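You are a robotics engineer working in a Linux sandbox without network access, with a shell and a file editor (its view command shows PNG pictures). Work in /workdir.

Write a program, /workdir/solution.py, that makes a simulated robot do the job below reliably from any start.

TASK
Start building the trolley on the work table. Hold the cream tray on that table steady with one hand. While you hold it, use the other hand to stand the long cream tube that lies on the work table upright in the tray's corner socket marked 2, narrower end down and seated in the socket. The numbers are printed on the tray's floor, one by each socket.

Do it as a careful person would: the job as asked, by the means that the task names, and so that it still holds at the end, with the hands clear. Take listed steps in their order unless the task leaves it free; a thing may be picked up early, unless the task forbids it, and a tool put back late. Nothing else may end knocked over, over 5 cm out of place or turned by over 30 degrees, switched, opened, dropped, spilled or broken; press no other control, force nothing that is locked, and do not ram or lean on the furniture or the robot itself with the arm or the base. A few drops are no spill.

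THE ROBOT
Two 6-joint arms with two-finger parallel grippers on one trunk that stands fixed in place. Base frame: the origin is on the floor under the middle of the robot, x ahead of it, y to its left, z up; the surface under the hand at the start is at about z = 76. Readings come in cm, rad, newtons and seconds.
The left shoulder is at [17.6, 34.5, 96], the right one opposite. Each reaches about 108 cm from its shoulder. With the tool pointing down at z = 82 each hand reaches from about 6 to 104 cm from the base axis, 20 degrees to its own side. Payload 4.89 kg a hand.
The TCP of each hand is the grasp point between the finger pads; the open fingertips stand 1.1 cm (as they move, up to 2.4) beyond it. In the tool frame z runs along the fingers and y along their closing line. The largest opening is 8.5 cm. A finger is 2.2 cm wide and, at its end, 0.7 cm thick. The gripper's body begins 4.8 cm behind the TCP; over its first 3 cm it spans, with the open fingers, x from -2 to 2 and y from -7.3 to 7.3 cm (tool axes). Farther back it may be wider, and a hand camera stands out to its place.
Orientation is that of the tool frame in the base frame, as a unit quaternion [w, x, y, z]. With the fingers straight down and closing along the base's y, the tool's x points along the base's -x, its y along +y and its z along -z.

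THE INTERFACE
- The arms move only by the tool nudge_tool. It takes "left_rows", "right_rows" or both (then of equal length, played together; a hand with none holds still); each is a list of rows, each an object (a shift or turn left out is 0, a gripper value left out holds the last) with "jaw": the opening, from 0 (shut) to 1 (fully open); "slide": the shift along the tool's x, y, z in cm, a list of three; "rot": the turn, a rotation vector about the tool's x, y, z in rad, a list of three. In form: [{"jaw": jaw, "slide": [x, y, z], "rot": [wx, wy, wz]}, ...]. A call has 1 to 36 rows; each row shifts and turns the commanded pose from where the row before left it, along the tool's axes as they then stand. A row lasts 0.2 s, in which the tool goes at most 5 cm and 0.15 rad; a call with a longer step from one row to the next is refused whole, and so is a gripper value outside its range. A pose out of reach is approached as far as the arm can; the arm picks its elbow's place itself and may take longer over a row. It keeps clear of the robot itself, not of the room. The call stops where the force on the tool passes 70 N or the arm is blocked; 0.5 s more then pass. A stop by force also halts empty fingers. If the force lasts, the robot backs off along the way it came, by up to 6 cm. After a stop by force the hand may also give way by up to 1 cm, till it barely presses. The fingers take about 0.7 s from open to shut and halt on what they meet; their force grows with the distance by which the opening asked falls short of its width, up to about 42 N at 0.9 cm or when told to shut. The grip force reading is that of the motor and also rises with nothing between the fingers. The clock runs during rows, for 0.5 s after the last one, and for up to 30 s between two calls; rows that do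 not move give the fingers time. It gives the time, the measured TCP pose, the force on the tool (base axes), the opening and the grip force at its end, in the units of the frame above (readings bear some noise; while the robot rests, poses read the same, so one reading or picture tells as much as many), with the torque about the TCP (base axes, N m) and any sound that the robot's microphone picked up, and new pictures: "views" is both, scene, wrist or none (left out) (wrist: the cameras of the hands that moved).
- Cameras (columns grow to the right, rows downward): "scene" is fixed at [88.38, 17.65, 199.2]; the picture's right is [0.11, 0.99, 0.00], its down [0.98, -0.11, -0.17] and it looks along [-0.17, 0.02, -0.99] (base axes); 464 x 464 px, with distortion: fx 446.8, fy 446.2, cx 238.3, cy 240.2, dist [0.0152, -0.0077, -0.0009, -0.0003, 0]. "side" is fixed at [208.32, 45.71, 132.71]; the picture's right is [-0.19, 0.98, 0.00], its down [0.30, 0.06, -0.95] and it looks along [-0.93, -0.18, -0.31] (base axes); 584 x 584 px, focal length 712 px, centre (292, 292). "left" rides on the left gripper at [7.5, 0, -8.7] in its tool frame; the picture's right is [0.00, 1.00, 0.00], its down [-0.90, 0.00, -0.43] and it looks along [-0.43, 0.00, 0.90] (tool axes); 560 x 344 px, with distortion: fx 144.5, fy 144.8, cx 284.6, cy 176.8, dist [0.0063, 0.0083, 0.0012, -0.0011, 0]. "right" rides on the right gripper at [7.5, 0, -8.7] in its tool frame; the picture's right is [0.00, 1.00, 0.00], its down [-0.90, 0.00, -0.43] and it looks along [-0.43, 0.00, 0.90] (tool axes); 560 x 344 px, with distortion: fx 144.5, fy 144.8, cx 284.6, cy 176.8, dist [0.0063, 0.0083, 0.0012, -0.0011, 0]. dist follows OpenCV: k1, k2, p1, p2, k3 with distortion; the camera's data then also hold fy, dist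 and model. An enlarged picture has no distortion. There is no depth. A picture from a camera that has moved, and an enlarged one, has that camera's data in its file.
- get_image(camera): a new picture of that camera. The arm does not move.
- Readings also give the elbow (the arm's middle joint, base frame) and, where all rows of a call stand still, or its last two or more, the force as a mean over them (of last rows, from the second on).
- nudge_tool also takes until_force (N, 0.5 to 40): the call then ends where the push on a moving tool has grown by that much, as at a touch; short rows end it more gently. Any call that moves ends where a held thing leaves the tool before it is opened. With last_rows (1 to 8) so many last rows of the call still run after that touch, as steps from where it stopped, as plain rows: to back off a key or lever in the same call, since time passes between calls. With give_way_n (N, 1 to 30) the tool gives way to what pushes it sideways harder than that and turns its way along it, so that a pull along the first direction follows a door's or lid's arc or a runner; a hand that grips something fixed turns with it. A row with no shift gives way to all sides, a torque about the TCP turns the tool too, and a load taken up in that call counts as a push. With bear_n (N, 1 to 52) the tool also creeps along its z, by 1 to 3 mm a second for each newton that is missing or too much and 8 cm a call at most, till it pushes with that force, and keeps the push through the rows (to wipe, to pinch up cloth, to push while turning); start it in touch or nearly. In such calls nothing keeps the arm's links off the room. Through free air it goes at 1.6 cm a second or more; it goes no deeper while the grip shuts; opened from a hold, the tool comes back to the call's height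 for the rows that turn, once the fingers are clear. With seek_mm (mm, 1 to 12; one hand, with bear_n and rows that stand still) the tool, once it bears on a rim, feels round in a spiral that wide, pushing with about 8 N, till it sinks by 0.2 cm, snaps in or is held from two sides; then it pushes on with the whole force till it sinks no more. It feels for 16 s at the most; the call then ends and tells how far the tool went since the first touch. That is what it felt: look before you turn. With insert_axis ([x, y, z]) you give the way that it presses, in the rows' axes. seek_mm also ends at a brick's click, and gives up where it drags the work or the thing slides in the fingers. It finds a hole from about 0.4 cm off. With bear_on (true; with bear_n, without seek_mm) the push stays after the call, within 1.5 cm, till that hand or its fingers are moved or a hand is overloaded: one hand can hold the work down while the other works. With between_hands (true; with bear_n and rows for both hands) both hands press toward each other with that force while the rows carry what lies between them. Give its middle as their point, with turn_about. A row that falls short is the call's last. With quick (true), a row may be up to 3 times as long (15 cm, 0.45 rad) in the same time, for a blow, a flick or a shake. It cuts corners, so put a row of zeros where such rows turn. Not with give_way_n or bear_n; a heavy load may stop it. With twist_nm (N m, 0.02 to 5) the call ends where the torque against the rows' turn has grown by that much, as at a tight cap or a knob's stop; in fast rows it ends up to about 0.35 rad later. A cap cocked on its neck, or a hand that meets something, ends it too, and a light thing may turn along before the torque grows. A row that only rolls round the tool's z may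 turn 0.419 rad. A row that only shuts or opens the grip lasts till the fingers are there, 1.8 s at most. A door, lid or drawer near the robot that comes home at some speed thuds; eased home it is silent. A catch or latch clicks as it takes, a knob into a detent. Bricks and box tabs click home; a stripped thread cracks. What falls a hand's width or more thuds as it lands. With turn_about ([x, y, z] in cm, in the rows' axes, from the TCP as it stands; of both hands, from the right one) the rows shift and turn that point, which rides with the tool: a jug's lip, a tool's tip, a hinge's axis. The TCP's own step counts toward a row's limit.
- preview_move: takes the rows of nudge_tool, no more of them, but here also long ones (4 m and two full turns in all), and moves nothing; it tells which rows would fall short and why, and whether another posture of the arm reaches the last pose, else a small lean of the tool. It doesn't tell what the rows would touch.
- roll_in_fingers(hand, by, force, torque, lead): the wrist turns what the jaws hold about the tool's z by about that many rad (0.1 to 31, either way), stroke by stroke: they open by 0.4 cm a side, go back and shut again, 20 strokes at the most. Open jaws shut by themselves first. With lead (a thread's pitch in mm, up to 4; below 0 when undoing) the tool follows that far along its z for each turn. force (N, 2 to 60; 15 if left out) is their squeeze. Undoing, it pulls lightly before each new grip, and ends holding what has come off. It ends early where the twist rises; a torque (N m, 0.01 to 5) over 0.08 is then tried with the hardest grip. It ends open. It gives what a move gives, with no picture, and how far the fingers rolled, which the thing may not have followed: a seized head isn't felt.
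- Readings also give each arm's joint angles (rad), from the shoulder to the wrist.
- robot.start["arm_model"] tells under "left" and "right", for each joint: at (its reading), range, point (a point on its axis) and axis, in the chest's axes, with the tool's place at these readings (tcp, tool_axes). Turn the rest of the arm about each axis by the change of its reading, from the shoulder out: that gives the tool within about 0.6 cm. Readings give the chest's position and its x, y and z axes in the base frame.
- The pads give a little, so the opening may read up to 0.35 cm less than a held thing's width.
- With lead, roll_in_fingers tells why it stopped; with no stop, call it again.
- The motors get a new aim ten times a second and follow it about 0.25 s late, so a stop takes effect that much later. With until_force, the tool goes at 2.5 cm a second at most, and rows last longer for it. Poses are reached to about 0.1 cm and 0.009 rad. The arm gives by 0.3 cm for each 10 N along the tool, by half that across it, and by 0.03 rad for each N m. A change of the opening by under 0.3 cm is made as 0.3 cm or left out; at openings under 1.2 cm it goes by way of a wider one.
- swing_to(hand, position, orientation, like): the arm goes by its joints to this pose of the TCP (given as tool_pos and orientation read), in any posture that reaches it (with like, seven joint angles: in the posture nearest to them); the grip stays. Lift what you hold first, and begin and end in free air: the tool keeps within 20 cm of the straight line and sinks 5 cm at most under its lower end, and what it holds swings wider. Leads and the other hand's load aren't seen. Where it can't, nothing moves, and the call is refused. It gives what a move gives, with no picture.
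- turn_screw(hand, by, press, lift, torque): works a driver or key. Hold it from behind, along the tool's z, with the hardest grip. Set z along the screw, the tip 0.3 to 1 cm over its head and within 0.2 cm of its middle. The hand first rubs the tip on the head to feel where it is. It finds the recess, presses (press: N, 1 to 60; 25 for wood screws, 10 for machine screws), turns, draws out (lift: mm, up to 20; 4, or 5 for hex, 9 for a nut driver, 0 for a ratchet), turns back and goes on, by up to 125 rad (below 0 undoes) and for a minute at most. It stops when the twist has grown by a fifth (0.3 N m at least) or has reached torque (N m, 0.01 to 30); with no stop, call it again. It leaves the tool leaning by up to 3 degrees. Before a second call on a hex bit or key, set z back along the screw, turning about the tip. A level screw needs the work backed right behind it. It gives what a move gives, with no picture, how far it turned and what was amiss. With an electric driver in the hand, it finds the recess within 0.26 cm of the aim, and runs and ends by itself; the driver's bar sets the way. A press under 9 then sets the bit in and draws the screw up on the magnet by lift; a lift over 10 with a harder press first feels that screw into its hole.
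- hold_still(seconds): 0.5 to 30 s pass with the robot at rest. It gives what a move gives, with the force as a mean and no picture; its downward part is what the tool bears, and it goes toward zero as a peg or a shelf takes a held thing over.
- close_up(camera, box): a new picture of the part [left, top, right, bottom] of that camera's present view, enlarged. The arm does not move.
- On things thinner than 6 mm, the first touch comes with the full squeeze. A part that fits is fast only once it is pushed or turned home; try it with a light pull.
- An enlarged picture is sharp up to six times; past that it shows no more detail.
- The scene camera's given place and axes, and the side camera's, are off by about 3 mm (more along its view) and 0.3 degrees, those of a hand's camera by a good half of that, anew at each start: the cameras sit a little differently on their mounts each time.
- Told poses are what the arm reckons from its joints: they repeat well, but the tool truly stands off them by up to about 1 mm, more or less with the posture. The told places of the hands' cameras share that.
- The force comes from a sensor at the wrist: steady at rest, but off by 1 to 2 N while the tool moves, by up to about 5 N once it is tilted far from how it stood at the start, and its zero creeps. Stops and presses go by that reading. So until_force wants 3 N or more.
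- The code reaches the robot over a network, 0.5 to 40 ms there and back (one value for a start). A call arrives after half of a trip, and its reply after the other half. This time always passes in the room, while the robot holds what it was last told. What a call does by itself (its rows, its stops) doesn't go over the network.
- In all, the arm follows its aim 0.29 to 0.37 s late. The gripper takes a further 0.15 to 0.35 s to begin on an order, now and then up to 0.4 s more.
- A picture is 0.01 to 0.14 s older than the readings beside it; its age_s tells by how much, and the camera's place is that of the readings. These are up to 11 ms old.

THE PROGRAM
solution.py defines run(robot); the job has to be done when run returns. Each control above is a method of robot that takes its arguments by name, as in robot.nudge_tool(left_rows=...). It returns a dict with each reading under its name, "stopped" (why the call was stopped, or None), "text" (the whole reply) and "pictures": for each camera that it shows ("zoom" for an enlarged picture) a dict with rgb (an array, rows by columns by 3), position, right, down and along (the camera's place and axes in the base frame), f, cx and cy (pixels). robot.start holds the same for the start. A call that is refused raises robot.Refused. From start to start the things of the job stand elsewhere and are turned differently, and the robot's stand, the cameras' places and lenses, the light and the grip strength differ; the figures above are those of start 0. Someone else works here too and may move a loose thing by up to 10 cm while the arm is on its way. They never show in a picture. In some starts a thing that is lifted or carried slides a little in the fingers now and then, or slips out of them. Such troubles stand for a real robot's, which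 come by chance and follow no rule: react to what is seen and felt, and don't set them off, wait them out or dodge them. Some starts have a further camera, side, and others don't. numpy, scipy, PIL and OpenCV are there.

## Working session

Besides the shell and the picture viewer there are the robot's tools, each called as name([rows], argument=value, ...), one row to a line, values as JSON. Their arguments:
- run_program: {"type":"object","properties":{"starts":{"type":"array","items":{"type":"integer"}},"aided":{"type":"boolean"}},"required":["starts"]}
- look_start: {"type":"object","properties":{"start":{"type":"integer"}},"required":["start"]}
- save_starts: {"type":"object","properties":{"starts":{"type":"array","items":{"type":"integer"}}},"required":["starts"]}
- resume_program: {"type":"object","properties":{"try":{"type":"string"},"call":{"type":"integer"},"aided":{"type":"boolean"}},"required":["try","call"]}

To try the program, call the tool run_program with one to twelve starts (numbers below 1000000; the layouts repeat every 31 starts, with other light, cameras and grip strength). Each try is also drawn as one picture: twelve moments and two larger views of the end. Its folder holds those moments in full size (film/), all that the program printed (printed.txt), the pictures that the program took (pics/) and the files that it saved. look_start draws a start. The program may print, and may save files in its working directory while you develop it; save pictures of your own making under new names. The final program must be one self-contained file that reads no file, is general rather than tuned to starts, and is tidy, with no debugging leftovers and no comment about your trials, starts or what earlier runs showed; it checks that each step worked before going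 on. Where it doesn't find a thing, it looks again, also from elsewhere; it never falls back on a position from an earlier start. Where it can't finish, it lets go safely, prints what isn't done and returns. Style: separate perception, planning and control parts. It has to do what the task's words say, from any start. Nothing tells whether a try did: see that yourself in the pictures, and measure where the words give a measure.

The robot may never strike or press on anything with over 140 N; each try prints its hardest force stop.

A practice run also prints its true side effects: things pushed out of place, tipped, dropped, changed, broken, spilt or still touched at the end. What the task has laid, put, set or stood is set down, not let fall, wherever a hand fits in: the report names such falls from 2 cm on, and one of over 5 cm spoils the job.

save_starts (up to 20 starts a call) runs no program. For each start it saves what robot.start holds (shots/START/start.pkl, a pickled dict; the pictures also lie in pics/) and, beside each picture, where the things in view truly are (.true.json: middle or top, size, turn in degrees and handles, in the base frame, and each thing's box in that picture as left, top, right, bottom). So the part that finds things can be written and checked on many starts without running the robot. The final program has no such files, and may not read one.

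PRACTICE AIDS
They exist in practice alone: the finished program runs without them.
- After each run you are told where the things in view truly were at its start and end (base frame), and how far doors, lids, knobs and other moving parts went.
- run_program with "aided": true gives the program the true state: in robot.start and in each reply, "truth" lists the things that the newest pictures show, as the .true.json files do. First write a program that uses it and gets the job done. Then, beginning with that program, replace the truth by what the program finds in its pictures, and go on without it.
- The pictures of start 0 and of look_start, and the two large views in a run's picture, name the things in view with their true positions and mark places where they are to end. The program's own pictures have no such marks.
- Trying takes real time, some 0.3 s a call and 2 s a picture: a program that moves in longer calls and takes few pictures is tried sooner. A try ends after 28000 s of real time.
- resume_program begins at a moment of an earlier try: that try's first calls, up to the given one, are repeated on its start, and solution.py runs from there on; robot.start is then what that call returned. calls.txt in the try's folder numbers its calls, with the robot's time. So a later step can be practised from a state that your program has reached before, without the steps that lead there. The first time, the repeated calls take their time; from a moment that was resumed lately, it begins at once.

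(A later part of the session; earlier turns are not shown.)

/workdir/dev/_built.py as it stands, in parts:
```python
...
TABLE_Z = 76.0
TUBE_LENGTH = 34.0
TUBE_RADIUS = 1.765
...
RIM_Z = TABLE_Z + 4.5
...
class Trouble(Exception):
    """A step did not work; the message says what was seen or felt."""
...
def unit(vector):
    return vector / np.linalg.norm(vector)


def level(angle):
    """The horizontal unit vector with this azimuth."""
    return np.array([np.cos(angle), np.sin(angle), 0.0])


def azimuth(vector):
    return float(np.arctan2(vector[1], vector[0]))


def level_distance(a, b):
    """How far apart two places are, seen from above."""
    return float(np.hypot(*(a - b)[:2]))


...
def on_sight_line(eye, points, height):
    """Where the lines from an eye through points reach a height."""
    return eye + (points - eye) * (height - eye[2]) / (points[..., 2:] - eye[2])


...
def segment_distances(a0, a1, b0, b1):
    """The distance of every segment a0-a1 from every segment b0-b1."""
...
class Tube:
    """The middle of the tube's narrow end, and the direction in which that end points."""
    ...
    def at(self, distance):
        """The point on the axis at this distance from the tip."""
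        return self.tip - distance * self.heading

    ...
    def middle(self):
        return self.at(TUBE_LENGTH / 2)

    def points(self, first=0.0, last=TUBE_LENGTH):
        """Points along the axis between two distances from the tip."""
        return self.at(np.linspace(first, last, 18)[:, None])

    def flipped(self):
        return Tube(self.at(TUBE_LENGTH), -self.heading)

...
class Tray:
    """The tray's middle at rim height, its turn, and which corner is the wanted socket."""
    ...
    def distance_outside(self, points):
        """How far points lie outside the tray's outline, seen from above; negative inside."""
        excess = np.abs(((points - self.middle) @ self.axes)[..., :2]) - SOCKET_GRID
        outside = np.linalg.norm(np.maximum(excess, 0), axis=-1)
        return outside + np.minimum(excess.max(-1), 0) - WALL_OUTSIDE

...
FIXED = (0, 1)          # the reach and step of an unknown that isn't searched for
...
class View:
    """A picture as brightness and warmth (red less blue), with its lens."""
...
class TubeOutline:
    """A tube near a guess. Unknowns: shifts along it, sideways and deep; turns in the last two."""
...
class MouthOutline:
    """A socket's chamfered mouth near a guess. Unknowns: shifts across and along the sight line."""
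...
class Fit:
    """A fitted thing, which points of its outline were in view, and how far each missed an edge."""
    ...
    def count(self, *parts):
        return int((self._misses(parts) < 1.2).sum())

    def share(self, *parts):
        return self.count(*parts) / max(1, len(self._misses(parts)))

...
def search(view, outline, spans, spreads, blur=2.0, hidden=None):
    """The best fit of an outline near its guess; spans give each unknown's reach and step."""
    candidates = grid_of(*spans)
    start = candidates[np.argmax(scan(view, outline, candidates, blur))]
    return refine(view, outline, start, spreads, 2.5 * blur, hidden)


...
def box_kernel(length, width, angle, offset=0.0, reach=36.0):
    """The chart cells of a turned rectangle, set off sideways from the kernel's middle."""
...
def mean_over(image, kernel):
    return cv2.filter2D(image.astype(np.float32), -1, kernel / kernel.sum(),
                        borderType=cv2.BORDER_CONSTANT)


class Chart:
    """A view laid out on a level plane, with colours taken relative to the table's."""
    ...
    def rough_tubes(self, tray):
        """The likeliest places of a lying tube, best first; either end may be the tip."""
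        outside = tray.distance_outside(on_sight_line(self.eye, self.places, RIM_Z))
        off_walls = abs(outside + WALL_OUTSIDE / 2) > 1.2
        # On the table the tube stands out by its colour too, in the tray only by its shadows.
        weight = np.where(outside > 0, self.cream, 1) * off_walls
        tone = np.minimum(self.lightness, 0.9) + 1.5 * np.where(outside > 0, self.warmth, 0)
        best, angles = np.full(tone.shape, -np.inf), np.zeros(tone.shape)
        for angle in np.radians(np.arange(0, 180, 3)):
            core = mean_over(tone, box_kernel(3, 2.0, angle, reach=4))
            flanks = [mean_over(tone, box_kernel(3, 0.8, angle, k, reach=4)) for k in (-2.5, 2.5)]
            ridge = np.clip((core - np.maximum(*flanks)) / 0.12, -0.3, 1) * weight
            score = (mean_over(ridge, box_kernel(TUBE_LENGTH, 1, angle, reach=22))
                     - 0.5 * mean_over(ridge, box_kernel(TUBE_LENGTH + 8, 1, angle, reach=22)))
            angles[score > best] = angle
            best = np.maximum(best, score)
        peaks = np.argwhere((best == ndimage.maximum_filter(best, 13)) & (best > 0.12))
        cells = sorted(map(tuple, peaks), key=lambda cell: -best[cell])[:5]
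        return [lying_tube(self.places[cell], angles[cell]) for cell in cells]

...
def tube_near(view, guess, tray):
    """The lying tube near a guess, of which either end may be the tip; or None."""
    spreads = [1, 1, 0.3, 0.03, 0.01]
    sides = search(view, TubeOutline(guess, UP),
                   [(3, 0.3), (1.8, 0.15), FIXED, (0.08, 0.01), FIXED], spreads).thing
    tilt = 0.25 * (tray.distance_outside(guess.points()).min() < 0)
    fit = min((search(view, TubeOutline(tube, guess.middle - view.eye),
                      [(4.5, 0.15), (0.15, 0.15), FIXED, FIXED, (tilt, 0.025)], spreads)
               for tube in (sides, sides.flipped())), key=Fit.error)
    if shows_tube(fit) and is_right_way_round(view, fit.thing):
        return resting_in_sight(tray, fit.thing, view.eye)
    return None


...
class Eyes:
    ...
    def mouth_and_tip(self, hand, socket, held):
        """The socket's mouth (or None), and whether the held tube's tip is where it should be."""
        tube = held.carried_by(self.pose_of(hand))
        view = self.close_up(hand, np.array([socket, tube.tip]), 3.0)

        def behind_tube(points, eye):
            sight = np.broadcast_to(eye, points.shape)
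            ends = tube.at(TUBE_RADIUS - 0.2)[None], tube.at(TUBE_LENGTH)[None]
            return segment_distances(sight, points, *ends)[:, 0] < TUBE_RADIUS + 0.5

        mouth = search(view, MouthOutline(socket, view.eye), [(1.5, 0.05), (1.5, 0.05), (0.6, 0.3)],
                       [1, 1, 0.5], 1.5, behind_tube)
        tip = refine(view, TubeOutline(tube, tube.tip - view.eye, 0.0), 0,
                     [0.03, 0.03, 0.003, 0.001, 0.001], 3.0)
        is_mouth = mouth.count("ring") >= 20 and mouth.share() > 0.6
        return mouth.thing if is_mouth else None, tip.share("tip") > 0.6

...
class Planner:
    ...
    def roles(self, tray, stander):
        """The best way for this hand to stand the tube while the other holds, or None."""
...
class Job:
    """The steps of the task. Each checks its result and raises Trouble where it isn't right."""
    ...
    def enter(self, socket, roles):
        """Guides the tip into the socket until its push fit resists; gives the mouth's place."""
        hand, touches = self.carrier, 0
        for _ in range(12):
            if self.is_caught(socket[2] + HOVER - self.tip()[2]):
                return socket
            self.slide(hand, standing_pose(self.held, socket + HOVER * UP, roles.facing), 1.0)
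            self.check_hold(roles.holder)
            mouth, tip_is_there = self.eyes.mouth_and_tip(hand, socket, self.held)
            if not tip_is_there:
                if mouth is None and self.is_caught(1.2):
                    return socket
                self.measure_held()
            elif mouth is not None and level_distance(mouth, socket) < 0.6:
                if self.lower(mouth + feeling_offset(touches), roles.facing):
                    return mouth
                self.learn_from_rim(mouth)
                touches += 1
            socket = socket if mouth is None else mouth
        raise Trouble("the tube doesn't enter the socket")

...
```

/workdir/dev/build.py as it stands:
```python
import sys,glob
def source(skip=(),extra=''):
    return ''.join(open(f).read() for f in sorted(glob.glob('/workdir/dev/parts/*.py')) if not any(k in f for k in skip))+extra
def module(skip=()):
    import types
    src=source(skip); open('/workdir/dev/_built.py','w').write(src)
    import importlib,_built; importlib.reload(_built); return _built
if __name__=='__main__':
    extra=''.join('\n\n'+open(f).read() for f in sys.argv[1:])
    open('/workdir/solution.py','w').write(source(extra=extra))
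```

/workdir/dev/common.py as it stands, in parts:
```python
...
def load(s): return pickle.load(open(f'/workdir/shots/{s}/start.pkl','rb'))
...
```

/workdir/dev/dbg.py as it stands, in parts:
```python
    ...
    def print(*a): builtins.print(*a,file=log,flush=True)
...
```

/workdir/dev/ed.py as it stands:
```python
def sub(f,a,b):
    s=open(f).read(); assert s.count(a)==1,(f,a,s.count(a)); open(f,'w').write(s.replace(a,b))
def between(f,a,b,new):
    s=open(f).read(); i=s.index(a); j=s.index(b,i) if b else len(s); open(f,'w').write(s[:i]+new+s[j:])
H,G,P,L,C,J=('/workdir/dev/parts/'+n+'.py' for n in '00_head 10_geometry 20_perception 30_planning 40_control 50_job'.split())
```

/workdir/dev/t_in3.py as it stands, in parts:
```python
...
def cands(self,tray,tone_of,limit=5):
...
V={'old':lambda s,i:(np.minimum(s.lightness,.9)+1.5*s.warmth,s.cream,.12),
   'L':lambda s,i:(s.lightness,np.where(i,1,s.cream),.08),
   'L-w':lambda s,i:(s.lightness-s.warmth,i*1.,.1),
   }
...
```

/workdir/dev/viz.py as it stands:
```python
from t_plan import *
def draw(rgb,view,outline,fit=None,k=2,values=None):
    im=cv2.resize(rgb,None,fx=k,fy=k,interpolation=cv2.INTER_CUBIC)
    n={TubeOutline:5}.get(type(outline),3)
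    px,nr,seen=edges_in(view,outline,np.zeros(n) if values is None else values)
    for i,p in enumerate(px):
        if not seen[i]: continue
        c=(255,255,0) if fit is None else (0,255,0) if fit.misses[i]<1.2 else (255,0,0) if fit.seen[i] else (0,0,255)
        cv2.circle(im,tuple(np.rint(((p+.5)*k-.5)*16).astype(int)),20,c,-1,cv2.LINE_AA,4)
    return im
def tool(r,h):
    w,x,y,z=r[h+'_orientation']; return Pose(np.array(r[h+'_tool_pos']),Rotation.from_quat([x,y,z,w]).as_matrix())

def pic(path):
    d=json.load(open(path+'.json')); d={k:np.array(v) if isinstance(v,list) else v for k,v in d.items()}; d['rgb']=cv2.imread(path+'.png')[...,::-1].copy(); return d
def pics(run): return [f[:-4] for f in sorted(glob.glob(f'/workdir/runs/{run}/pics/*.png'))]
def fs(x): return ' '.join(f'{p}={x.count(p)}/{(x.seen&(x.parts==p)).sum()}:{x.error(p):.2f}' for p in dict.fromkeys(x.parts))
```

```bash
cd /workdir; awk '/^  enter/{p=1} p' runs/036_start227/log.txt | head -110 | cut -c1-210
```

```text
  enter [93.96 29.27 80.5 ] Roles(left,-15,0.44)
    is_caught -0.74
    is_caught -> False
    | t=79.1 left n=9 [92.68, 29.49, 95.71] F=[-0.4, 0.7, 0.5] w=3.43 g=40.5 
      # pic 15 left f=511
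      refine -> Fit([95.4  29.24 80.61] ring=24/42:1.02 bore=4/13:1.51)
      refine -> Fit(Tube([94.01 29.19 83.74],[ 0.004 -0.005 -1.   ]) body=4/4:0.30 spigot=12/12:0.12 collar=0/0:2.00 tip=11/11:0.40 butt=0/0:2.00)
    mouth_and_tip -> (None, True)
    is_caught -0.03
    is_caught -> False
    | t=80.4 left n=1 [92.68, 29.48, 95.71] F=[-0.5, 0.8, 0.5] w=3.43 g=40.7 
      # pic 16 left f=516
      refine -> Fit([95.45 29.22 80.58] ring=24/41:1.01 bore=3/12:1.52)
      refine -> Fit(Tube([93.97 29.29 83.75],[ 0.     0.005 -1.   ]) body=4/4:0.28 spigot=12/12:0.09 collar=0/0:2.00 tip=11/11:0.40 butt=0/0:2.00)
    mouth_and_tip -> (None, True)
    is_caught -0.02
    is_caught -> False
    | t=81.8 left n=1 [92.69, 29.49, 95.71] F=[-0.4, 0.7, 0.3] w=3.43 g=40.7 
      # pic 17 left f=521
      refine -> Fit([95.46 29.21 80.54] ring=23/41:0.99 bore=3/12:1.51)
      refine -> Fit(Tube([93.89 29.24 83.71],[-0.007 -0.001 -1.   ]) body=4/4:0.22 spigot=12/12:0.10 collar=0/0:2.00 tip=11/11:0.38 butt=0/0:2.00)
    mouth_and_tip -> (None, True)
    is_caught -0.01
    is_caught -> False
    | t=83.1 left n=1 [92.66, 29.54, 95.68] F=[-0.8, 0.6, 0.4] w=3.43 g=40.9 
      # pic 18 left f=521
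      refine -> Fit([95.15 29.33 80.91] ring=24/40:1.04 bore=4/10:1.45)
      refine -> Fit(Tube([93.89 29.32 83.7 ],[-0.005  0.001 -1.   ]) body=4/4:0.17 spigot=12/12:0.08 collar=0/0:2.00 tip=10/11:0.51 butt=0/0:2.00)
    mouth_and_tip -> (None, True)
    is_caught 0.01
    is_caught -> False
    | t=84.5 left n=1 [92.65, 29.54, 95.66] F=[-0.2, 0.4, 0.0] w=3.43 g=40.1 
      # pic 19 left f=511
      refine -> Fit([95.42 29.24 80.59] ring=25/41:0.98 bore=3/12:1.52)
      refine -> Fit(Tube([94.01 29.28 83.71],[ 0.007 -0.001 -1.   ]) body=4/4:0.46 spigot=12/12:0.22 collar=0/0:2.00 tip=11/11:0.42 butt=0/0:2.00)
    mouth_and_tip -> (None, True)
    is_caught 0.02
    is_caught -> False
    | t=85.8 left n=1 [92.71, 29.45, 95.67] F=[-0.7, 0.7, 0.1] w=3.43 g=41.2 
      # pic 20 left f=521
      refine -> Fit([95.36 29.24 80.67] ring=22/40:1.09 bore=3/11:1.54)
      refine -> Fit(Tube([93.94 29.22 83.71],[-0.004  0.003 -1.   ]) body=4/4:0.34 spigot=12/12:0.18 collar=0/0:2.00 tip=9/11:0.55 butt=0/0:2.00)
    mouth_and_tip -> (None, True)
    is_caught 0.02
    is_caught -> False
    | t=87.1 left n=1 [92.67, 29.53, 95.65] F=[-0.5, 0.5, 0.7] w=3.43 g=40.6 
      # pic 21 left f=511
      refine -> Fit([95.44 29.22 80.6 ] ring=26/41:0.95 bore=2/12:1.69)
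      refine -> Fit(Tube([94.03 29.27 83.69],[ 0.007 -0.002 -1.   ]) body=4/4:0.31 spigot=12/12:0.11 collar=0/0:2.00 tip=11/11:0.41 butt=0/0:2.00)
    mouth_and_tip -> (None, True)
    is_caught 0.03
    is_caught -> False
    | t=88.5 left n=1 [92.66, 29.52, 95.76] F=[-0.5, 0.5, 0.0] w=3.43 g=40.4 
      # pic 22 left f=521
      refine -> Fit([95.14 29.31 80.92] ring=25/41:0.99 bore=4/12:1.55)
      refine -> Fit(Tube([93.89 29.3  83.8 ],[-0.004  0.003 -1.   ]) body=4/4:0.16 spigot=12/12:0.11 collar=0/0:2.00 tip=10/11:0.48 butt=0/0:2.00)
    mouth_and_tip -> (None, True)
    is_caught -0.07
    is_caught -> False
    | t=89.8 left n=1 [92.73, 29.44, 95.62] F=[-0.7, 0.7, 0.4] w=3.43 g=40.3 
      # pic 23 left f=516
      refine -> Fit([95.44 29.23 80.61] ring=25/41:1.00 bore=4/12:1.46)
      refine -> Fit(Tube([94.   29.14 83.66],[-0.001 -0.006 -1.   ]) body=4/4:0.26 spigot=12/12:0.13 collar=0/0:2.00 tip=11/11:0.38 butt=0/0:2.00)
    mouth_and_tip -> (None, True)
    is_caught 0.07
    is_caught -> False
    | t=91.2 left n=1 [92.67, 29.55, 95.72] F=[-0.7, 1.0, 0.1] w=3.43 g=40.3 
      # pic 24 left f=516
      refine -> Fit([95.45 29.21 80.54] ring=27/42:0.93 bore=3/13:1.62)
      refine -> Fit(Tube([93.97 29.32 83.74],[ 0.002  0.003 -1.   ]) body=4/4:0.33 spigot=12/12:0.07 collar=0/0:2.00 tip=11/11:0.38 butt=0/0:2.00)
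    mouth_and_tip -> (None, True)
    is_caught -0.03
    is_caught -> False
    | t=92.5 left n=1 [92.67, 29.56, 95.71] F=[-0.4, 0.7, 0.0] w=3.43 g=40.2 
      # pic 25 left f=516
      refine -> Fit([95.17 29.31 80.87] ring=26/41:0.97 bore=4/12:1.55)
      refine -> Fit(Tube([93.95 29.33 83.74],[ 0.     0.002 -1.   ]) body=4/4:0.41 spigot=12/12:0.12 collar=0/0:2.00 tip=11/11:0.40 butt=0/0:2.00)
    mouth_and_tip -> (None, True)
    is_caught -0.02
    is_caught -> False
    | t=93.8 left n=1 [92.73, 29.44, 95.7] F=[-0.3, 0.9, 0.2] w=3.43 g=40.9 
      # pic 26 left f=511
      refine -> Fit([95.44 29.23 80.61] ring=25/42:1.00 bore=3/12:1.51)
      refine -> Fit(Tube([94.02 29.24 83.75],[-0.     0.002 -1.   ]) body=4/4:0.43 spigot=12/12:0.22 collar=0/0:2.00 tip=11/11:0.46 butt=0/0:2.00)
    mouth_and_tip -> (None, True)
Trouble: the tube doesn't enter the socket.
withdraw 
  | t=95.6 left n=3 [92.73, 29.45, 95.7] F=[-0.5, 1.1, 0.5] w=3.43 g=40.6 
  | t=97.5 right n=3 [48.31, 7.59, 79.81] F=[0.1, -0.3, 0.3] w=4.95 g=0.0 
  | t=99.4 right n=6 [48.31, 7.59, 87.48] F=[-0.2, 0.4, -0.4] w=4.95 g=0.1 
  | t=104.7 right n=23 [41.54, -62.01, 107.77] F=[0.3, 0.2, 0.0] w=4.95 g=0.1 
  put_back 
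    # pic 27 scene f=588
      # pic 28 scene f=1000
      refine -> Fit(Tray([65.38 20.91],73.9,s=[93.98 29.81]) ring=67/80:0.76 wall=108/128:0.52)
    find_tray -> Tray([65.38 20.91],73.9,s=[93.98 29.81])
    | t=106.6 left n=1 [92.69, 29.45, 96.27] F=[-0.1, 0.5, -0.3] w=3.43 g=40.6 
    | t=109.8 left n=12 [64.09, 27.12, 95.44] F=[0.1, 0.6, 0.2] w=3.43 g=40.5 
    | t=113.8 left n=16 [70.7, 25.33, 88.86] F=[0.7, -0.4, 0.1] w=3.43 g=40.5 
    lay Tube([50.3  29.63 78.86],[-0.985  0.174  0.   ])
      | t=116.8 left n=5 [62.16, 27.54, 88.87] F=[0.4, -0.8, -0.1] w=3.43 g=40.4 
      | t=120.9 left n=17 [62.12, 27.56, 80.66] F=[0.7, -0.4, 0.0] w=3.43 g=40.1 
      | t=122.9 left n=6 [62.17, 27.56, 79.89] F=[0.5, -0.9, 0.8] w=3.43 g=40.8 stopped in row 6 (left hand): the force 
      | t=125.0 left n=3 [62.14, 27.64, 79.88] F=[0.8, -0.7, 0.5] w=8.51 g=0.1 
  | t=126.9 left n=6 [62.15, 27.6, 87.54] F=[0.8, -0.9, 0.0] w=8.51 g=0.1 
  | t=130.4 left n=14 [41.35, 61.93, 107.93] F=[0.4, -0.2, -0.1] w=8.51 g=0.1 
survey 
  # pic 29 scene f=588
    # pic 30 scene f=1000
    refine -> Fit(Tray([65.38 20.91],73.8,s=[93.99 29.8 ]) ring=70/80:0.68 wall=128/128:0.20)
```

```bash
cd /workdir/dev; python - <<'E'
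from t_in3 import *
P=pics('035_start3')
a=pic(P[17+3]); b=pic(P[18+3]); print(P[20],P[21])
tray=Tray(np.array([87.11,34.76,RIM_Z]),np.radians(159.2))
for p in (a,b):
    ch=Chart(View(p,'scene'),TABLE_Z+TUBE_RADIUS)
    for n,f in V.items(): print(n,[(g.middle[:2],round(np.degrees(azimuth(g.heading))),round(float(s),2)) for g,s in cands(ch,tray,f)])
im=np.hstack([cv2.resize(a['rgb'],(700,700)),cv2.resize(b['rgb'],(700,700))])
cv2.imwrite('/tmp/a.png',im[...,::-1])
E
```

```text
/workdir/runs/035_start3/pics/063_scene /workdir/runs/035_start3/pics/064_zoom
old [(array([79., 39.]), 69, 0.39), (array([76. , 18.5]), 159, 0.06), (array([71. , 56.5]), 3, 0.06), (array([98. , 48.5]), 144, 0.06), (array([64. , 24.5]), 150, 0.05)]
L [(array([74.5, 39. ]), 72, 0.38), (array([84. , 53.5]), 72, 0.27), (array([84.5, 34. ]), 66, 0.11), (array([87., 28.]), 39, 0.09), (array([77., 20.]), 57, 0.08)]
L-w [(array([75., 40.]), 72, 0.42), (array([84.5, 55. ]), 72, 0.21), (array([84.5, 34. ]), 66, 0.15), (array([76.5, 19.5]), 57, 0.14), (array([86.5, 27.5]), 39, 0.11)]
old [(array([79. , 38.5]), 69, 0.39), (array([85.5, 15. ]), 162, 0.11), (array([75. , 18.5]), 159, 0.09), (array([63.5, 24.5]), 150, 0.08), (array([71., 55.]), 9, 0.07)]
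L [(array([74.5, 39. ]), 72, 0.46), (array([84. , 53.5]), 72, 0.26), (array([84.5, 33.5]), 63, 0.11), (array([86.5, 27.5]), 39, 0.1), (array([76.5, 19.5]), 57, 0.1)]
L-w [(array([74.5, 38.5]), 72, 0.48), (array([84.5, 54.5]), 72, 0.21), (array([84., 33.]), 63, 0.14), (array([76., 19.]), 57, 0.13), (array([86.5, 27.5]), 39, 0.11)]
```

View /tmp/a.png

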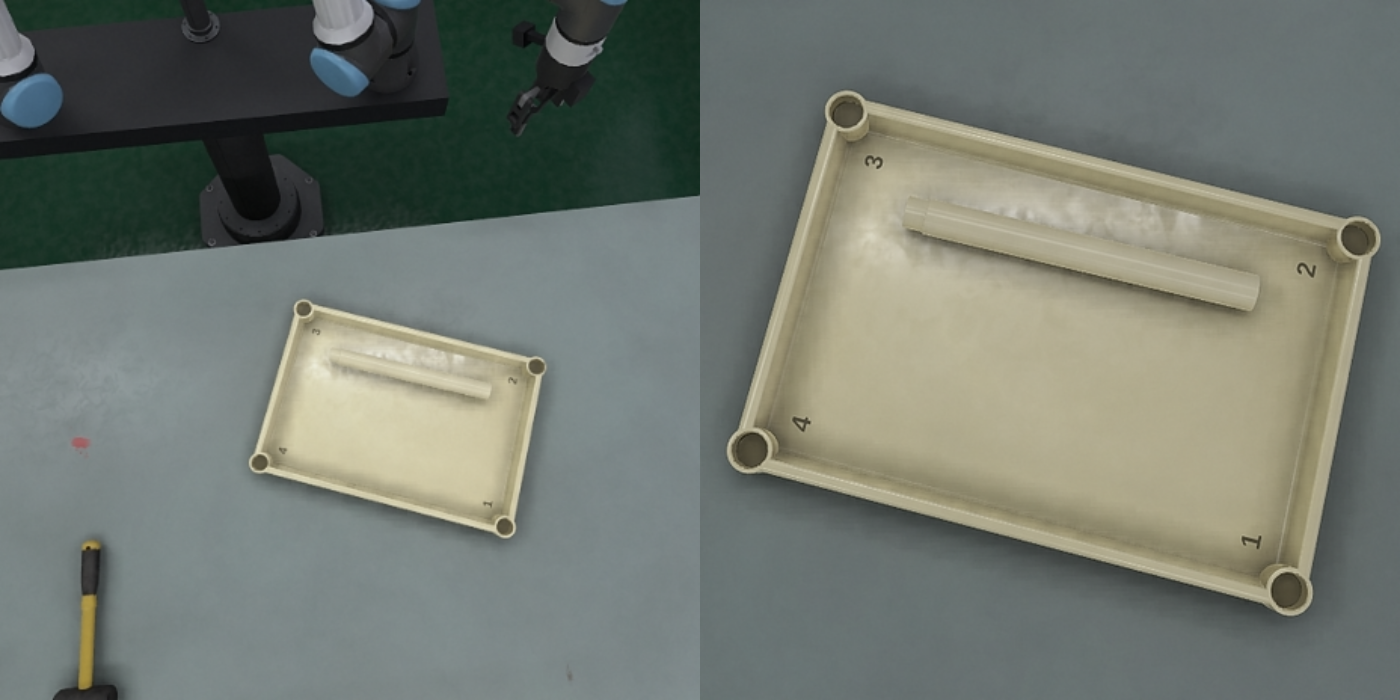

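```bash
cd /workdir/dev; grep -n "mouth_and_tip\|  enter\|tray_under" ../runs/036_start227/log.txt | cut -c1-150 | uniq -f1 | tail; grep -B3 "mouth_and_tip -> (\[" ../runs/036_start227/log.txt | cut -c1-170; python - <<'E'
from viz import *
P=pics('036_start227')
a=pic(P[15+3]); v=View(a,'left')
o=MouthOutline(np.array([95.4,29.24,80.61]),v.eye)
o2=MouthOutline(np.array([93.96,29.27,80.5]),v.eye)
im=np.hstack([draw(a['rgb'],v,o),draw(a['rgb'],v,o2)])
print(im.shape)
cv2.imwrite('/tmp/a.png',im[...,::-1])
E
```

```text
77:    tray_under -> Tray([65.31 20.52],73.6,s=[93.96 29.27])
82:  enter [93.96 29.27 80.5 ] Roles(left,-15,0.44)
89:    mouth_and_tip -> (None, True)
239:    tray_under -> Tray([65.19 20.24],73.8,s=[93.79 29.12])
244:  enter [93.79 29.12 80.5 ] Roles(left,-8,0.43)
251:    mouth_and_tip -> (None, True)
265:    mouth_and_tip -> ([95.12 29.03 80.73], True)
272:    mouth_and_tip -> ([95.14 29.03 80.72], True)
279:  enter -> [95.14 29.03 80.72]
      # pic 41 left f=516
      refine -> Fit([95.12 29.03 80.73] ring=34/41:0.53 bore=12/12:0.38)
      refine -> Fit(Tube([93.72 29.14 83.74],[-0.005  0.    -1.   ]) body=4/4:0.28 spigot=12/12:0.30 collar=0/0:2.00 tip=10/11:0.56 butt=0/0:2.00)
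    mouth_and_tip -> ([95.12 29.03 80.73], True)
--
      # pic 42 left f=511
      refine -> Fit([95.14 29.03 80.72] ring=55/60:0.42 bore=29/30:0.40)
      refine -> Fit(Tube([95.06 28.92 83.93],[-0.003  0.    -1.   ]) body=4/4:0.39 spigot=12/12:0.30 collar=0/0:2.00 tip=11/11:0.61 butt=0/0:2.00)
    mouth_and_tip -> ([95.14 29.03 80.72], True)
(688, 2240, 3)
```

View /tmp/a.png

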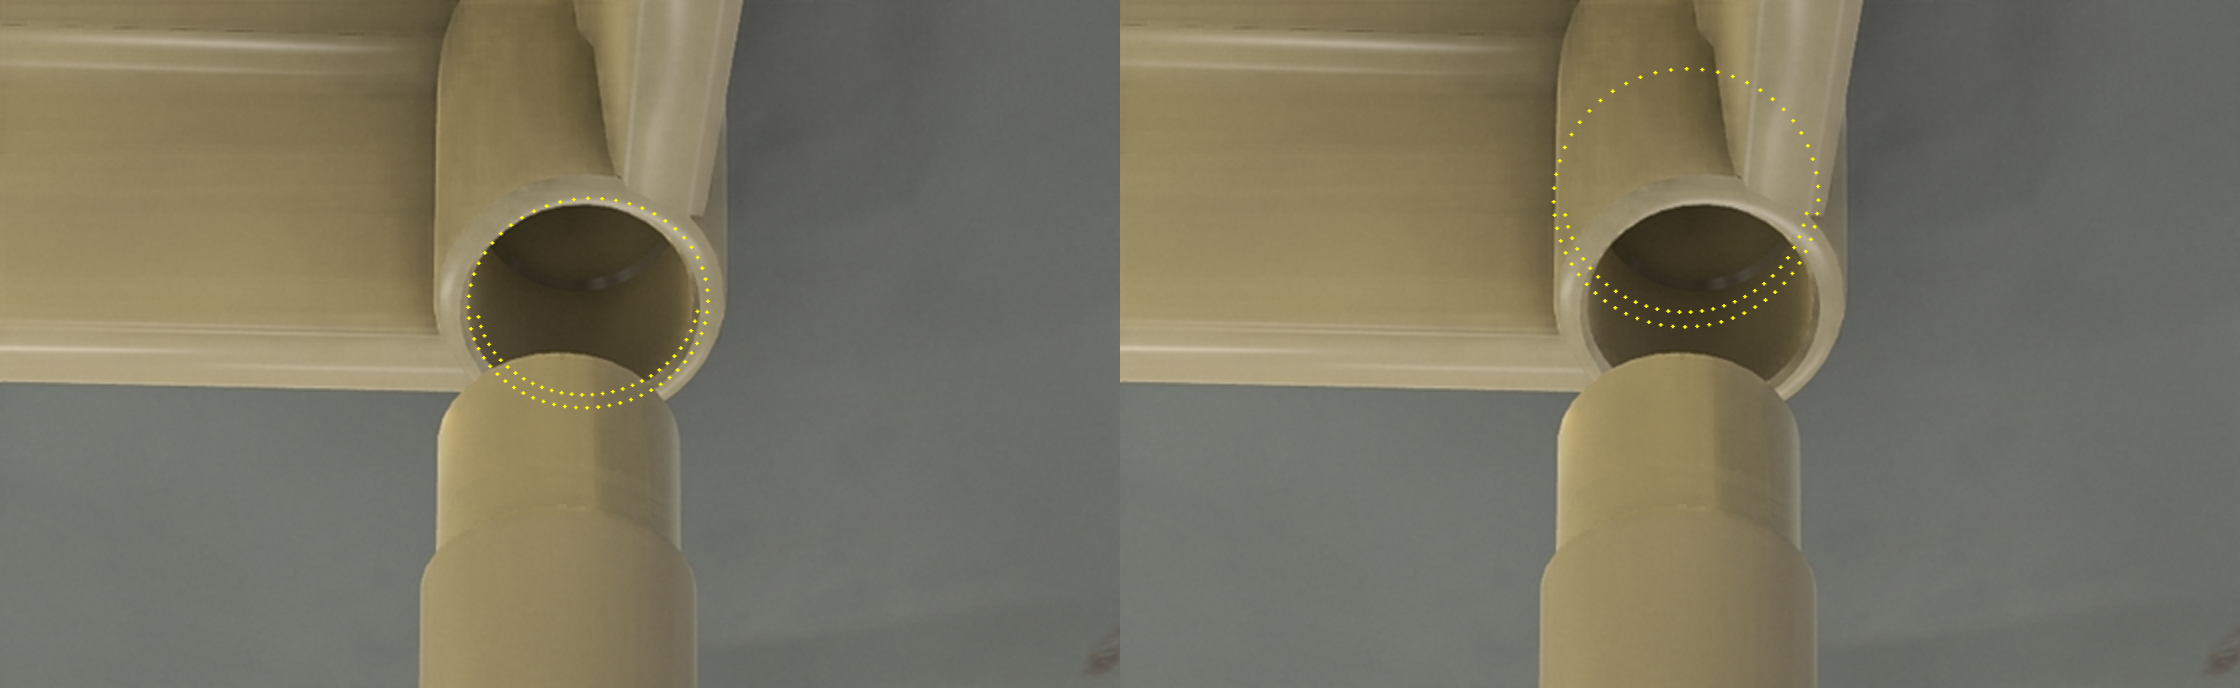

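```bash
cd /workdir/dev; python - <<'E'
from ed import *
sub(P,'''        # On the table the tube stands out by its colour too, in the tray only by its shadows.
        weight = np.where(outside > 0, self.cream, 1) * off_walls
        tone = np.minimum(self.lightness, 0.9) + 1.5 * np.where(outside > 0, self.warmth, 0)
        best, angles = np.full(tone.shape, -np.inf), np.zeros(tone.shape)
''','''        weight = np.where(outside > 0, self.cream, 1) * off_walls
        # Against grey or a glare the tube stands out by its warmth, on cream by its shadows alone.
        tones = np.minimum(self.lightness, 0.9)[..., None] + self.warmth[..., None] * [1.5, 0]
        best, angles = np.full(weight.shape, -np.inf), np.zeros(weight.shape)
''')
sub(P,'''            core = mean_over(tone, box_kernel(3, 2.0, angle, reach=4))
            flanks = [mean_over(tone, box_kernel(3, 0.8, angle, k, reach=4)) for k in (-2.5, 2.5)]
            ridge = np.clip((core - np.maximum(*flanks)) / 0.12, -0.3, 1) * weight
''','''            core = mean_over(tones, box_kernel(3, 2.0, angle, reach=4))
            flanks = [mean_over(tones, box_kernel(3, 0.8, angle, k, reach=4)) for k in (-2.5, 2.5)]
            ridge = np.clip((core - np.maximum(*flanks)).max(-1) / 0.12, -0.3, 1) * weight
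''')
sub(P,'''    tilt = 0.25 * (tray.distance_outside(guess.points()).min() < 0)
    fit = min((search(view, TubeOutline(tube, guess.middle - view.eye),
                      [(4.5, 0.15), (0.15, 0.15), FIXED, FIXED, (tilt, 0.025)], spreads)
               for tube in (sides, sides.flipped())), key=Fit.error)
''','''    tilts = [FIXED, (0.25, 0.025)] if tray.distance_outside(guess.points()).min() < 0 else [FIXED]
    fit = min((search(view, TubeOutline(tube, guess.middle - view.eye),
                      [(4.5, 0.15), (0.15, 0.15), FIXED, FIXED, tilt], spreads)
               for tube in (sides, sides.flipped()) for tilt in tilts), key=Fit.error)
''')
sub(P,'''[(1.5, 0.05), (1.5, 0.05), (0.6, 0.3)]''','''[(2.2, 0.05), (2.2, 0.05), (0.6, 0.3)]''')
sub(J,'''        hand, touches = self.carrier, 0
''','''        hand, touches, misses = self.carrier, 0, 0
''')
sub(J,'''            elif mouth is not None and level_distance(mouth, socket) < 0.6:
''','''            elif mouth is None:
                misses += 1
                if misses > 3:
                    raise Trouble(f"the socket's mouth isn't seen from the {hand} hand")
                # The tube hides a mouth that lies beyond it.
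                socket = socket + 0.8 * level(roles.facing)
            elif level_distance(mouth, socket) < 0.6:
''')
E
awk 'length>100' parts/*.py; python -c "import build; build.module()"
cat > t_in5.py <<'E'
from viz import *
import pickle,sys
C=[c for c in pickle.load(open('/tmp/in2.pkl','rb')) if c[1].endswith(c[2]) and c[0]>='021']
P=pics('035_start3'); t=Tray(np.array([87.11,34.76,RIM_Z]),np.radians(159.2))
C.append(('035_start3',P[20],'scene',(t.middle,t.yaw),(np.array([72.79,21.81,78.86]),unit(np.array([-.34,-.94,0])))))
for r,p,c,t,u in C[int(sys.argv[1])::2]:
    tray=Tray(*t); tube=Tube(*u); v=View(pic(p),c); ch=Chart(v,TABLE_Z+TUBE_RADIUS)
    m=on_sight_line(v.eye,tube.middle,TABLE_Z+TUBE_RADIUS); s='--'
    cs=ch.rough_tubes(tray)
    for k,g in enumerate(cs):
        d=g.middle-m
        if abs(d@g.heading)<7 and abs(np.cross(d,g.heading)[2])<2 and abs(g.heading@tube.heading)>.985: s=f'{k} {d@g.heading:+.0f}'; break
    print(r,p[-9:],len(cs),s,flush=True)
E
(OMP_NUM_THREADS=1 python t_in5.py 0 > /tmp/p0.txt &) ; sleep 3; OMP_NUM_THREADS=1 python t_in5.py 1 > /tmp/p1.txt; sleep 6; cat /tmp/p0.txt /tmp/p1.txt | wc -l;  cat /tmp/p0.txt /tmp/p1.txt | awk '$4!="0" || $5>2 || $5<-2'
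```

```text
75
022_start124 140_scene 4 0 +6
033_start221 /080_left 5 1 +1
034_start30 /100_left 5 1 +3
```

```bash
cd /workdir/dev; sed -i 's/if run<.021.: continue/if run<"030": continue/' t_in4.py; (OMP_NUM_THREADS=1 python t_in4.py 0 > /tmp/p0.txt &) ; sleep 3; OMP_NUM_THREADS=1 python t_in4.py 1 > /tmp/p1.txt; sleep 20; cat /tmp/p0.txt /tmp/p1.txt | wc -l;  cat /tmp/p0.txt /tmp/p1.txt | awk '!($6=="old_ok" && $7!="None" && $7<0.3 && $8!="None" && $8<0.3) && !($5=="far" && $7=="None" && $8=="None")' | sort
```

```text
180
030_start3107 100_zoom scene out near old_no None None 1.7s
030_start3107 103_zoom scene out near old_no None None 1.9s
030_start3107 121_zoom scene out near old_no None None 1.9s
030_start3107 124_zoom scene out near old_no None None 1.7s
030_start3107 141_zoom scene out near old_no None None 1.7s
030_start3107 144_zoom scene out near old_no None None 1.7s
030_start3107 161_zoom scene out near old_no None None 2.0s
030_start3107 164_zoom scene out near old_no None None 2.2s
030_start3107 197_zoom scene out near old_no None None 1.8s
030_start3107 200_zoom scene out near old_no None None 1.9s
030_start523970 160_zoom scene IN near old_no 1.31 1.31 2.2s
030_start523970 165_zoom scene IN near old_no 1.31 1.31 2.6s
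030_start523970 170_zoom left IN near old_ok 0.60 0.60 2.7s
031_start111 101_zoom scene IN near old_no 0.92 0.92 2.9s
031_start111 105_zoom scene IN near old_no 0.92 0.92 3.1s
031_start111 109_zoom left IN near old_ok 0.49 0.49 2.6s
033_start221 074_zoom scene IN near old_no 1.98 1.99 2.3s
033_start221 078_zoom scene IN near old_no 1.98 1.99 2.5s
033_start221 084_zoom left IN near old_ok 0.57 0.57 2.7s
034_start25 077_zoom scene IN near old_no 0.32 0.32 2.5s
034_start25 081_zoom scene IN near old_no 0.32 0.32 2.5s
034_start25 085_zoom left IN near old_no 0.17 0.16 3.1s
034_start25 116_zoom scene IN near old_no 0.31 0.31 2.5s
034_start25 120_zoom scene IN near old_no 0.32 0.32 2.3s
034_start25 124_zoom left IN near old_no 0.20 0.16 2.5s
035_start27 135_zoom scene IN near old_no 0.75 0.75 2.1s
035_start27 138_zoom scene IN near old_ok 0.75 0.75 2.3s
035_start27 158_zoom scene IN near old_ok 0.31 0.31 2.1s
```

```bash
cd /workdir/dev; cat > t_mouth2.py <<'E'
from viz import *
import re,sys
def nums(s): return np.array([float(x) for x in re.findall(r'-?\d+\.?\d*(?:e[-+]\d+)?',s)])
np.random.seed(1); C=[]
for lg in sorted(glob.glob('/workdir/runs/03[2356]*/log.txt')):
    run=lg.split('/')[-2]; L=open(lg).read().split('\n'); P=pics(run)
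    for i,l in enumerate(L):
        if 'mouth_and_tip -> ([' in l:
            k=int(re.search(r'# pic (\d+)',L[i-3])[1]); n=nums(L[i-1])
            C.append((run,P[k+3],L[i-3].split()[3],nums(l)[:3],Tube(n[:3],unit(n[3:6]))))
for run,p,c,m,tube in C[int(sys.argv[1])::2]:
    view=View(pic(p),c); off=np.r_[np.random.uniform(-1.5,1.5,2),0]; socket=np.r_[m[:2],RIM_Z]+off; t0=time.time()
    def behind_tube(points, eye):
        sight = np.broadcast_to(eye, points.shape)
        ends = tube.at(TUBE_RADIUS - 0.2)[None], tube.at(TUBE_LENGTH)[None]
        return segment_distances(sight, points, *ends)[:, 0] < TUBE_RADIUS + 0.5
    f = search(view, MouthOutline(socket, view.eye), [(2.2, 0.05), (2.2, 0.05), (0.6, 0.3)],[1, 1, 0.5], 1.5, behind_tube)
    print(run,p[-8:],f'{np.linalg.norm(f.thing-m):.2f}',f.count("ring") >= 20 and f.share() > 0.6,f'{time.time()-t0:.1f}',fs(f),flush=True)
E
(OMP_NUM_THREADS=1 python t_mouth2.py 0 > /tmp/p0.txt &) ; sleep 3; OMP_NUM_THREADS=1 python t_mouth2.py 1 > /tmp/p1.txt; sleep 8; cat /tmp/p0.txt /tmp/p1.txt | wc -l; head -3 /tmp/p0.txt; cat /tmp/p0.txt /tmp/p1.txt | awk '$3>0.06 || $4!="True"'
```

```text
68
032_start201 117_zoom 0.01 True 1.1 ring=55/60:0.44 bore=29/30:0.41
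032_start202 037_zoom 0.01 True 1.1 ring=56/60:0.43 bore=30/30:0.34
032_start204 059_zoom 0.00 True 1.1 ring=57/60:0.46 bore=30/30:0.37
```

```bash
cd /workdir/dev; cat > exp10.py <<'E'
def _stage():
    st={'n':0}
    g=Job.enter
    def enter(self,socket,roles):
        if st['n']==0:
            st['n']=1
            rng=np.random.default_rng(int(abs(socket[0]*1000)))
            a=rng.choice([np.pi,np.pi,2.4,-2.4,1.57,0.]); r=rng.uniform(1.5,2.7)
            print(f'STAGE off {a:.1f} {r:.1f}')
            socket=socket+r*level(roles.facing+a)
        return g(self,socket,roles)
    Job.enter=enter
_stage()
E
python build.py dbg.py exp10.py
```

```text
(no output)
```

run_program(starts=[227,226,229,230,233,234,0,5], aided=true)

```text
start 227: the program ran to its end; ended at 158 s after 70 calls; force stops 0; side effects: none; picture: runs/037_start227/film.png
truly, at the start (base frame, cm): base tray middle [66.7, 20.5, 78.3], turned 74.0 degrees; trolley post middle [50.2, -30.1, 77.7], turned -124.0 degrees; base tray socket number 2 top [95.3, 29.3, 78.5], turned 74.0 degrees
truly, at the end (base frame, cm): base tray middle [66.6, 20.2, 78.3], turned 74.0 degrees; trolley post middle [95.2, 29.1, 95.5], turned -65.0 degrees; base tray socket number 2 top [95.2, 29.1, 78.5], turned 74.0 degrees
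STAGE off 1.6 1.7

start 226: the program ran to its end; ended at 104 s after 49 calls; force stops 0; side effects: none; picture: runs/037_start226/film.png
truly, at the start (base frame, cm): base tray middle [102.5, 20.8, 78.3], turned -113.0 degrees; trolley post middle [75.2, -20.1, 77.7], turned -124.0 degrees; base tray socket number 2 top [73.0, 15.5, 78.5], turned -113.0 degrees
truly, at the end (base frame, cm): base tray middle [102.4, 20.9, 78.3], turned -113.0 degrees; trolley post middle [72.9, 15.6, 95.5], turned 24.0 degrees; base tray socket number 2 top [72.9, 15.6, 78.5], turned -113.0 degrees
STAGE off 3.1 2.4

start 229: the program ran to its end; ended at 159 s after 80 calls; force stops 0; side effects: none; picture: runs/037_start229/film.png
truly, at the start (base frame, cm): base tray middle [75.8, 35.6, 78.3], turned -65.0 degrees; trolley post middle [75.2, -15.1, 77.7], turned -124.0 degrees; base tray socket number 2 top [59.9, 10.2, 78.5], turned -65.0 degrees
truly, at the end (base frame, cm): base tray middle [75.6, 35.8, 78.3], turned -66.0 degrees; trolley post middle [59.6, 10.5, 95.5], turned -170.0 degrees; base tray socket number 2 top [59.6, 10.5, 78.5], turned -66.0 degrees
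STAGE off 0.0 1.9

start 230: the program ran to its end; ended at 186 s after 86 calls; force stops 0; side effects: none; picture: runs/037_start230/film.png
truly, at the start (base frame, cm): base tray middle [74.5, 30.5, 78.3], turned -159.0 degrees; trolley post middle [70.2, -15.1, 77.7], turned -124.0 degrees; base tray socket number 2 top [50.3, 48.1, 78.5], turned -159.0 degrees
truly, at the end (base frame, cm): base tray middle [69.1, 28.6, 78.3], turned -163.0 degrees; trolley post middle [46.0, 47.8, 95.5], turned -84.0 degrees; base tray socket number 2 top [46.0, 47.8, 78.5], turned -163.0 degrees
STAGE off 0.0 2.5

start 233: the program ran to its end; ended at 111 s after 53 calls; force stops 0; side effects: none; picture: runs/037_start233/film.png
truly, at the start (base frame, cm): base tray middle [72.5, 27.2, 78.3], turned 14.0 degrees; trolley post middle [50.2, -20.1, 77.7], turned -124.0 degrees; base tray socket number 2 top [94.7, 7.1, 78.5], turned 14.0 degrees
truly, at the end (base frame, cm): base tray middle [72.4, 27.4, 78.3], turned 15.0 degrees; trolley post middle [94.7, 7.4, 95.5], turned 145.0 degrees; base tray socket number 2 top [94.7, 7.4, 78.5], turned 15.0 degrees
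STAGE off -2.4 2.6

start 234: the program ran to its end; ended at 141 s after 58 calls; force stops 0; side effects: none; picture: runs/037_start234/film.png
truly, at the start (base frame, cm): base tray middle [78.5, 46.1, 78.3], turned 33.0 degrees; trolley post middle [75.2, -10.1, 77.7], turned -124.0 degrees; base tray socket number 2 top [105.9, 34.0, 78.5], turned 33.0 degrees
truly, at the end (base frame, cm): base tray middle [78.4, 45.9, 78.3], turned 32.0 degrees; trolley post middle [105.7, 33.6, 95.5], turned -35.0 degrees; base tray socket number 2 top [105.7, 33.6, 78.5], turned 32.0 degrees
STAGE off 0.0 1.5

start 0: the program ran to its end; ended at 240 s after 98 calls; force stops 0; side effects: none; picture: runs/037_start0/film.png
truly, at the start (base frame, cm): base tray middle [93.0, 37.2, 78.3], turned -6.0 degrees; trolley post middle [70.2, -15.1, 77.7], turned -124.0 degrees; base tray socket number 2 top [106.8, 10.6, 78.5], turned -6.0 degrees
truly, at the end (base frame, cm): base tray middle [92.9, 36.9, 78.3], turned -6.0 degrees; trolley post middle [106.9, 10.4, 95.5], turned -55.0 degrees; base tray socket number 2 top [106.9, 10.4, 78.5], turned -6.0 degrees
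STAGE off 1.6 2.6

start 5: the program ran to its end; ended at 90 s after 43 calls; force stops 0; side effects: none; picture: runs/037_start5/film.png
truly, at the start (base frame, cm): base tray middle [75.4, 25.1, 78.3], turned -2.0 degrees; trolley post middle [60.2, -20.1, 77.7], turned -124.0 degrees; base tray socket number 2 top [91.2, -0.4, 78.5], turned -2.0 degrees
truly, at the end (base frame, cm): base tray middle [75.4, 25.1, 78.3], turned -2.0 degrees; trolley post middle [91.1, -0.4, 95.5], turned 17.0 degrees; base tray socket number 2 top [91.1, -0.4, 78.5], turned -2.0 degrees
STAGE off -2.4 2.2
```

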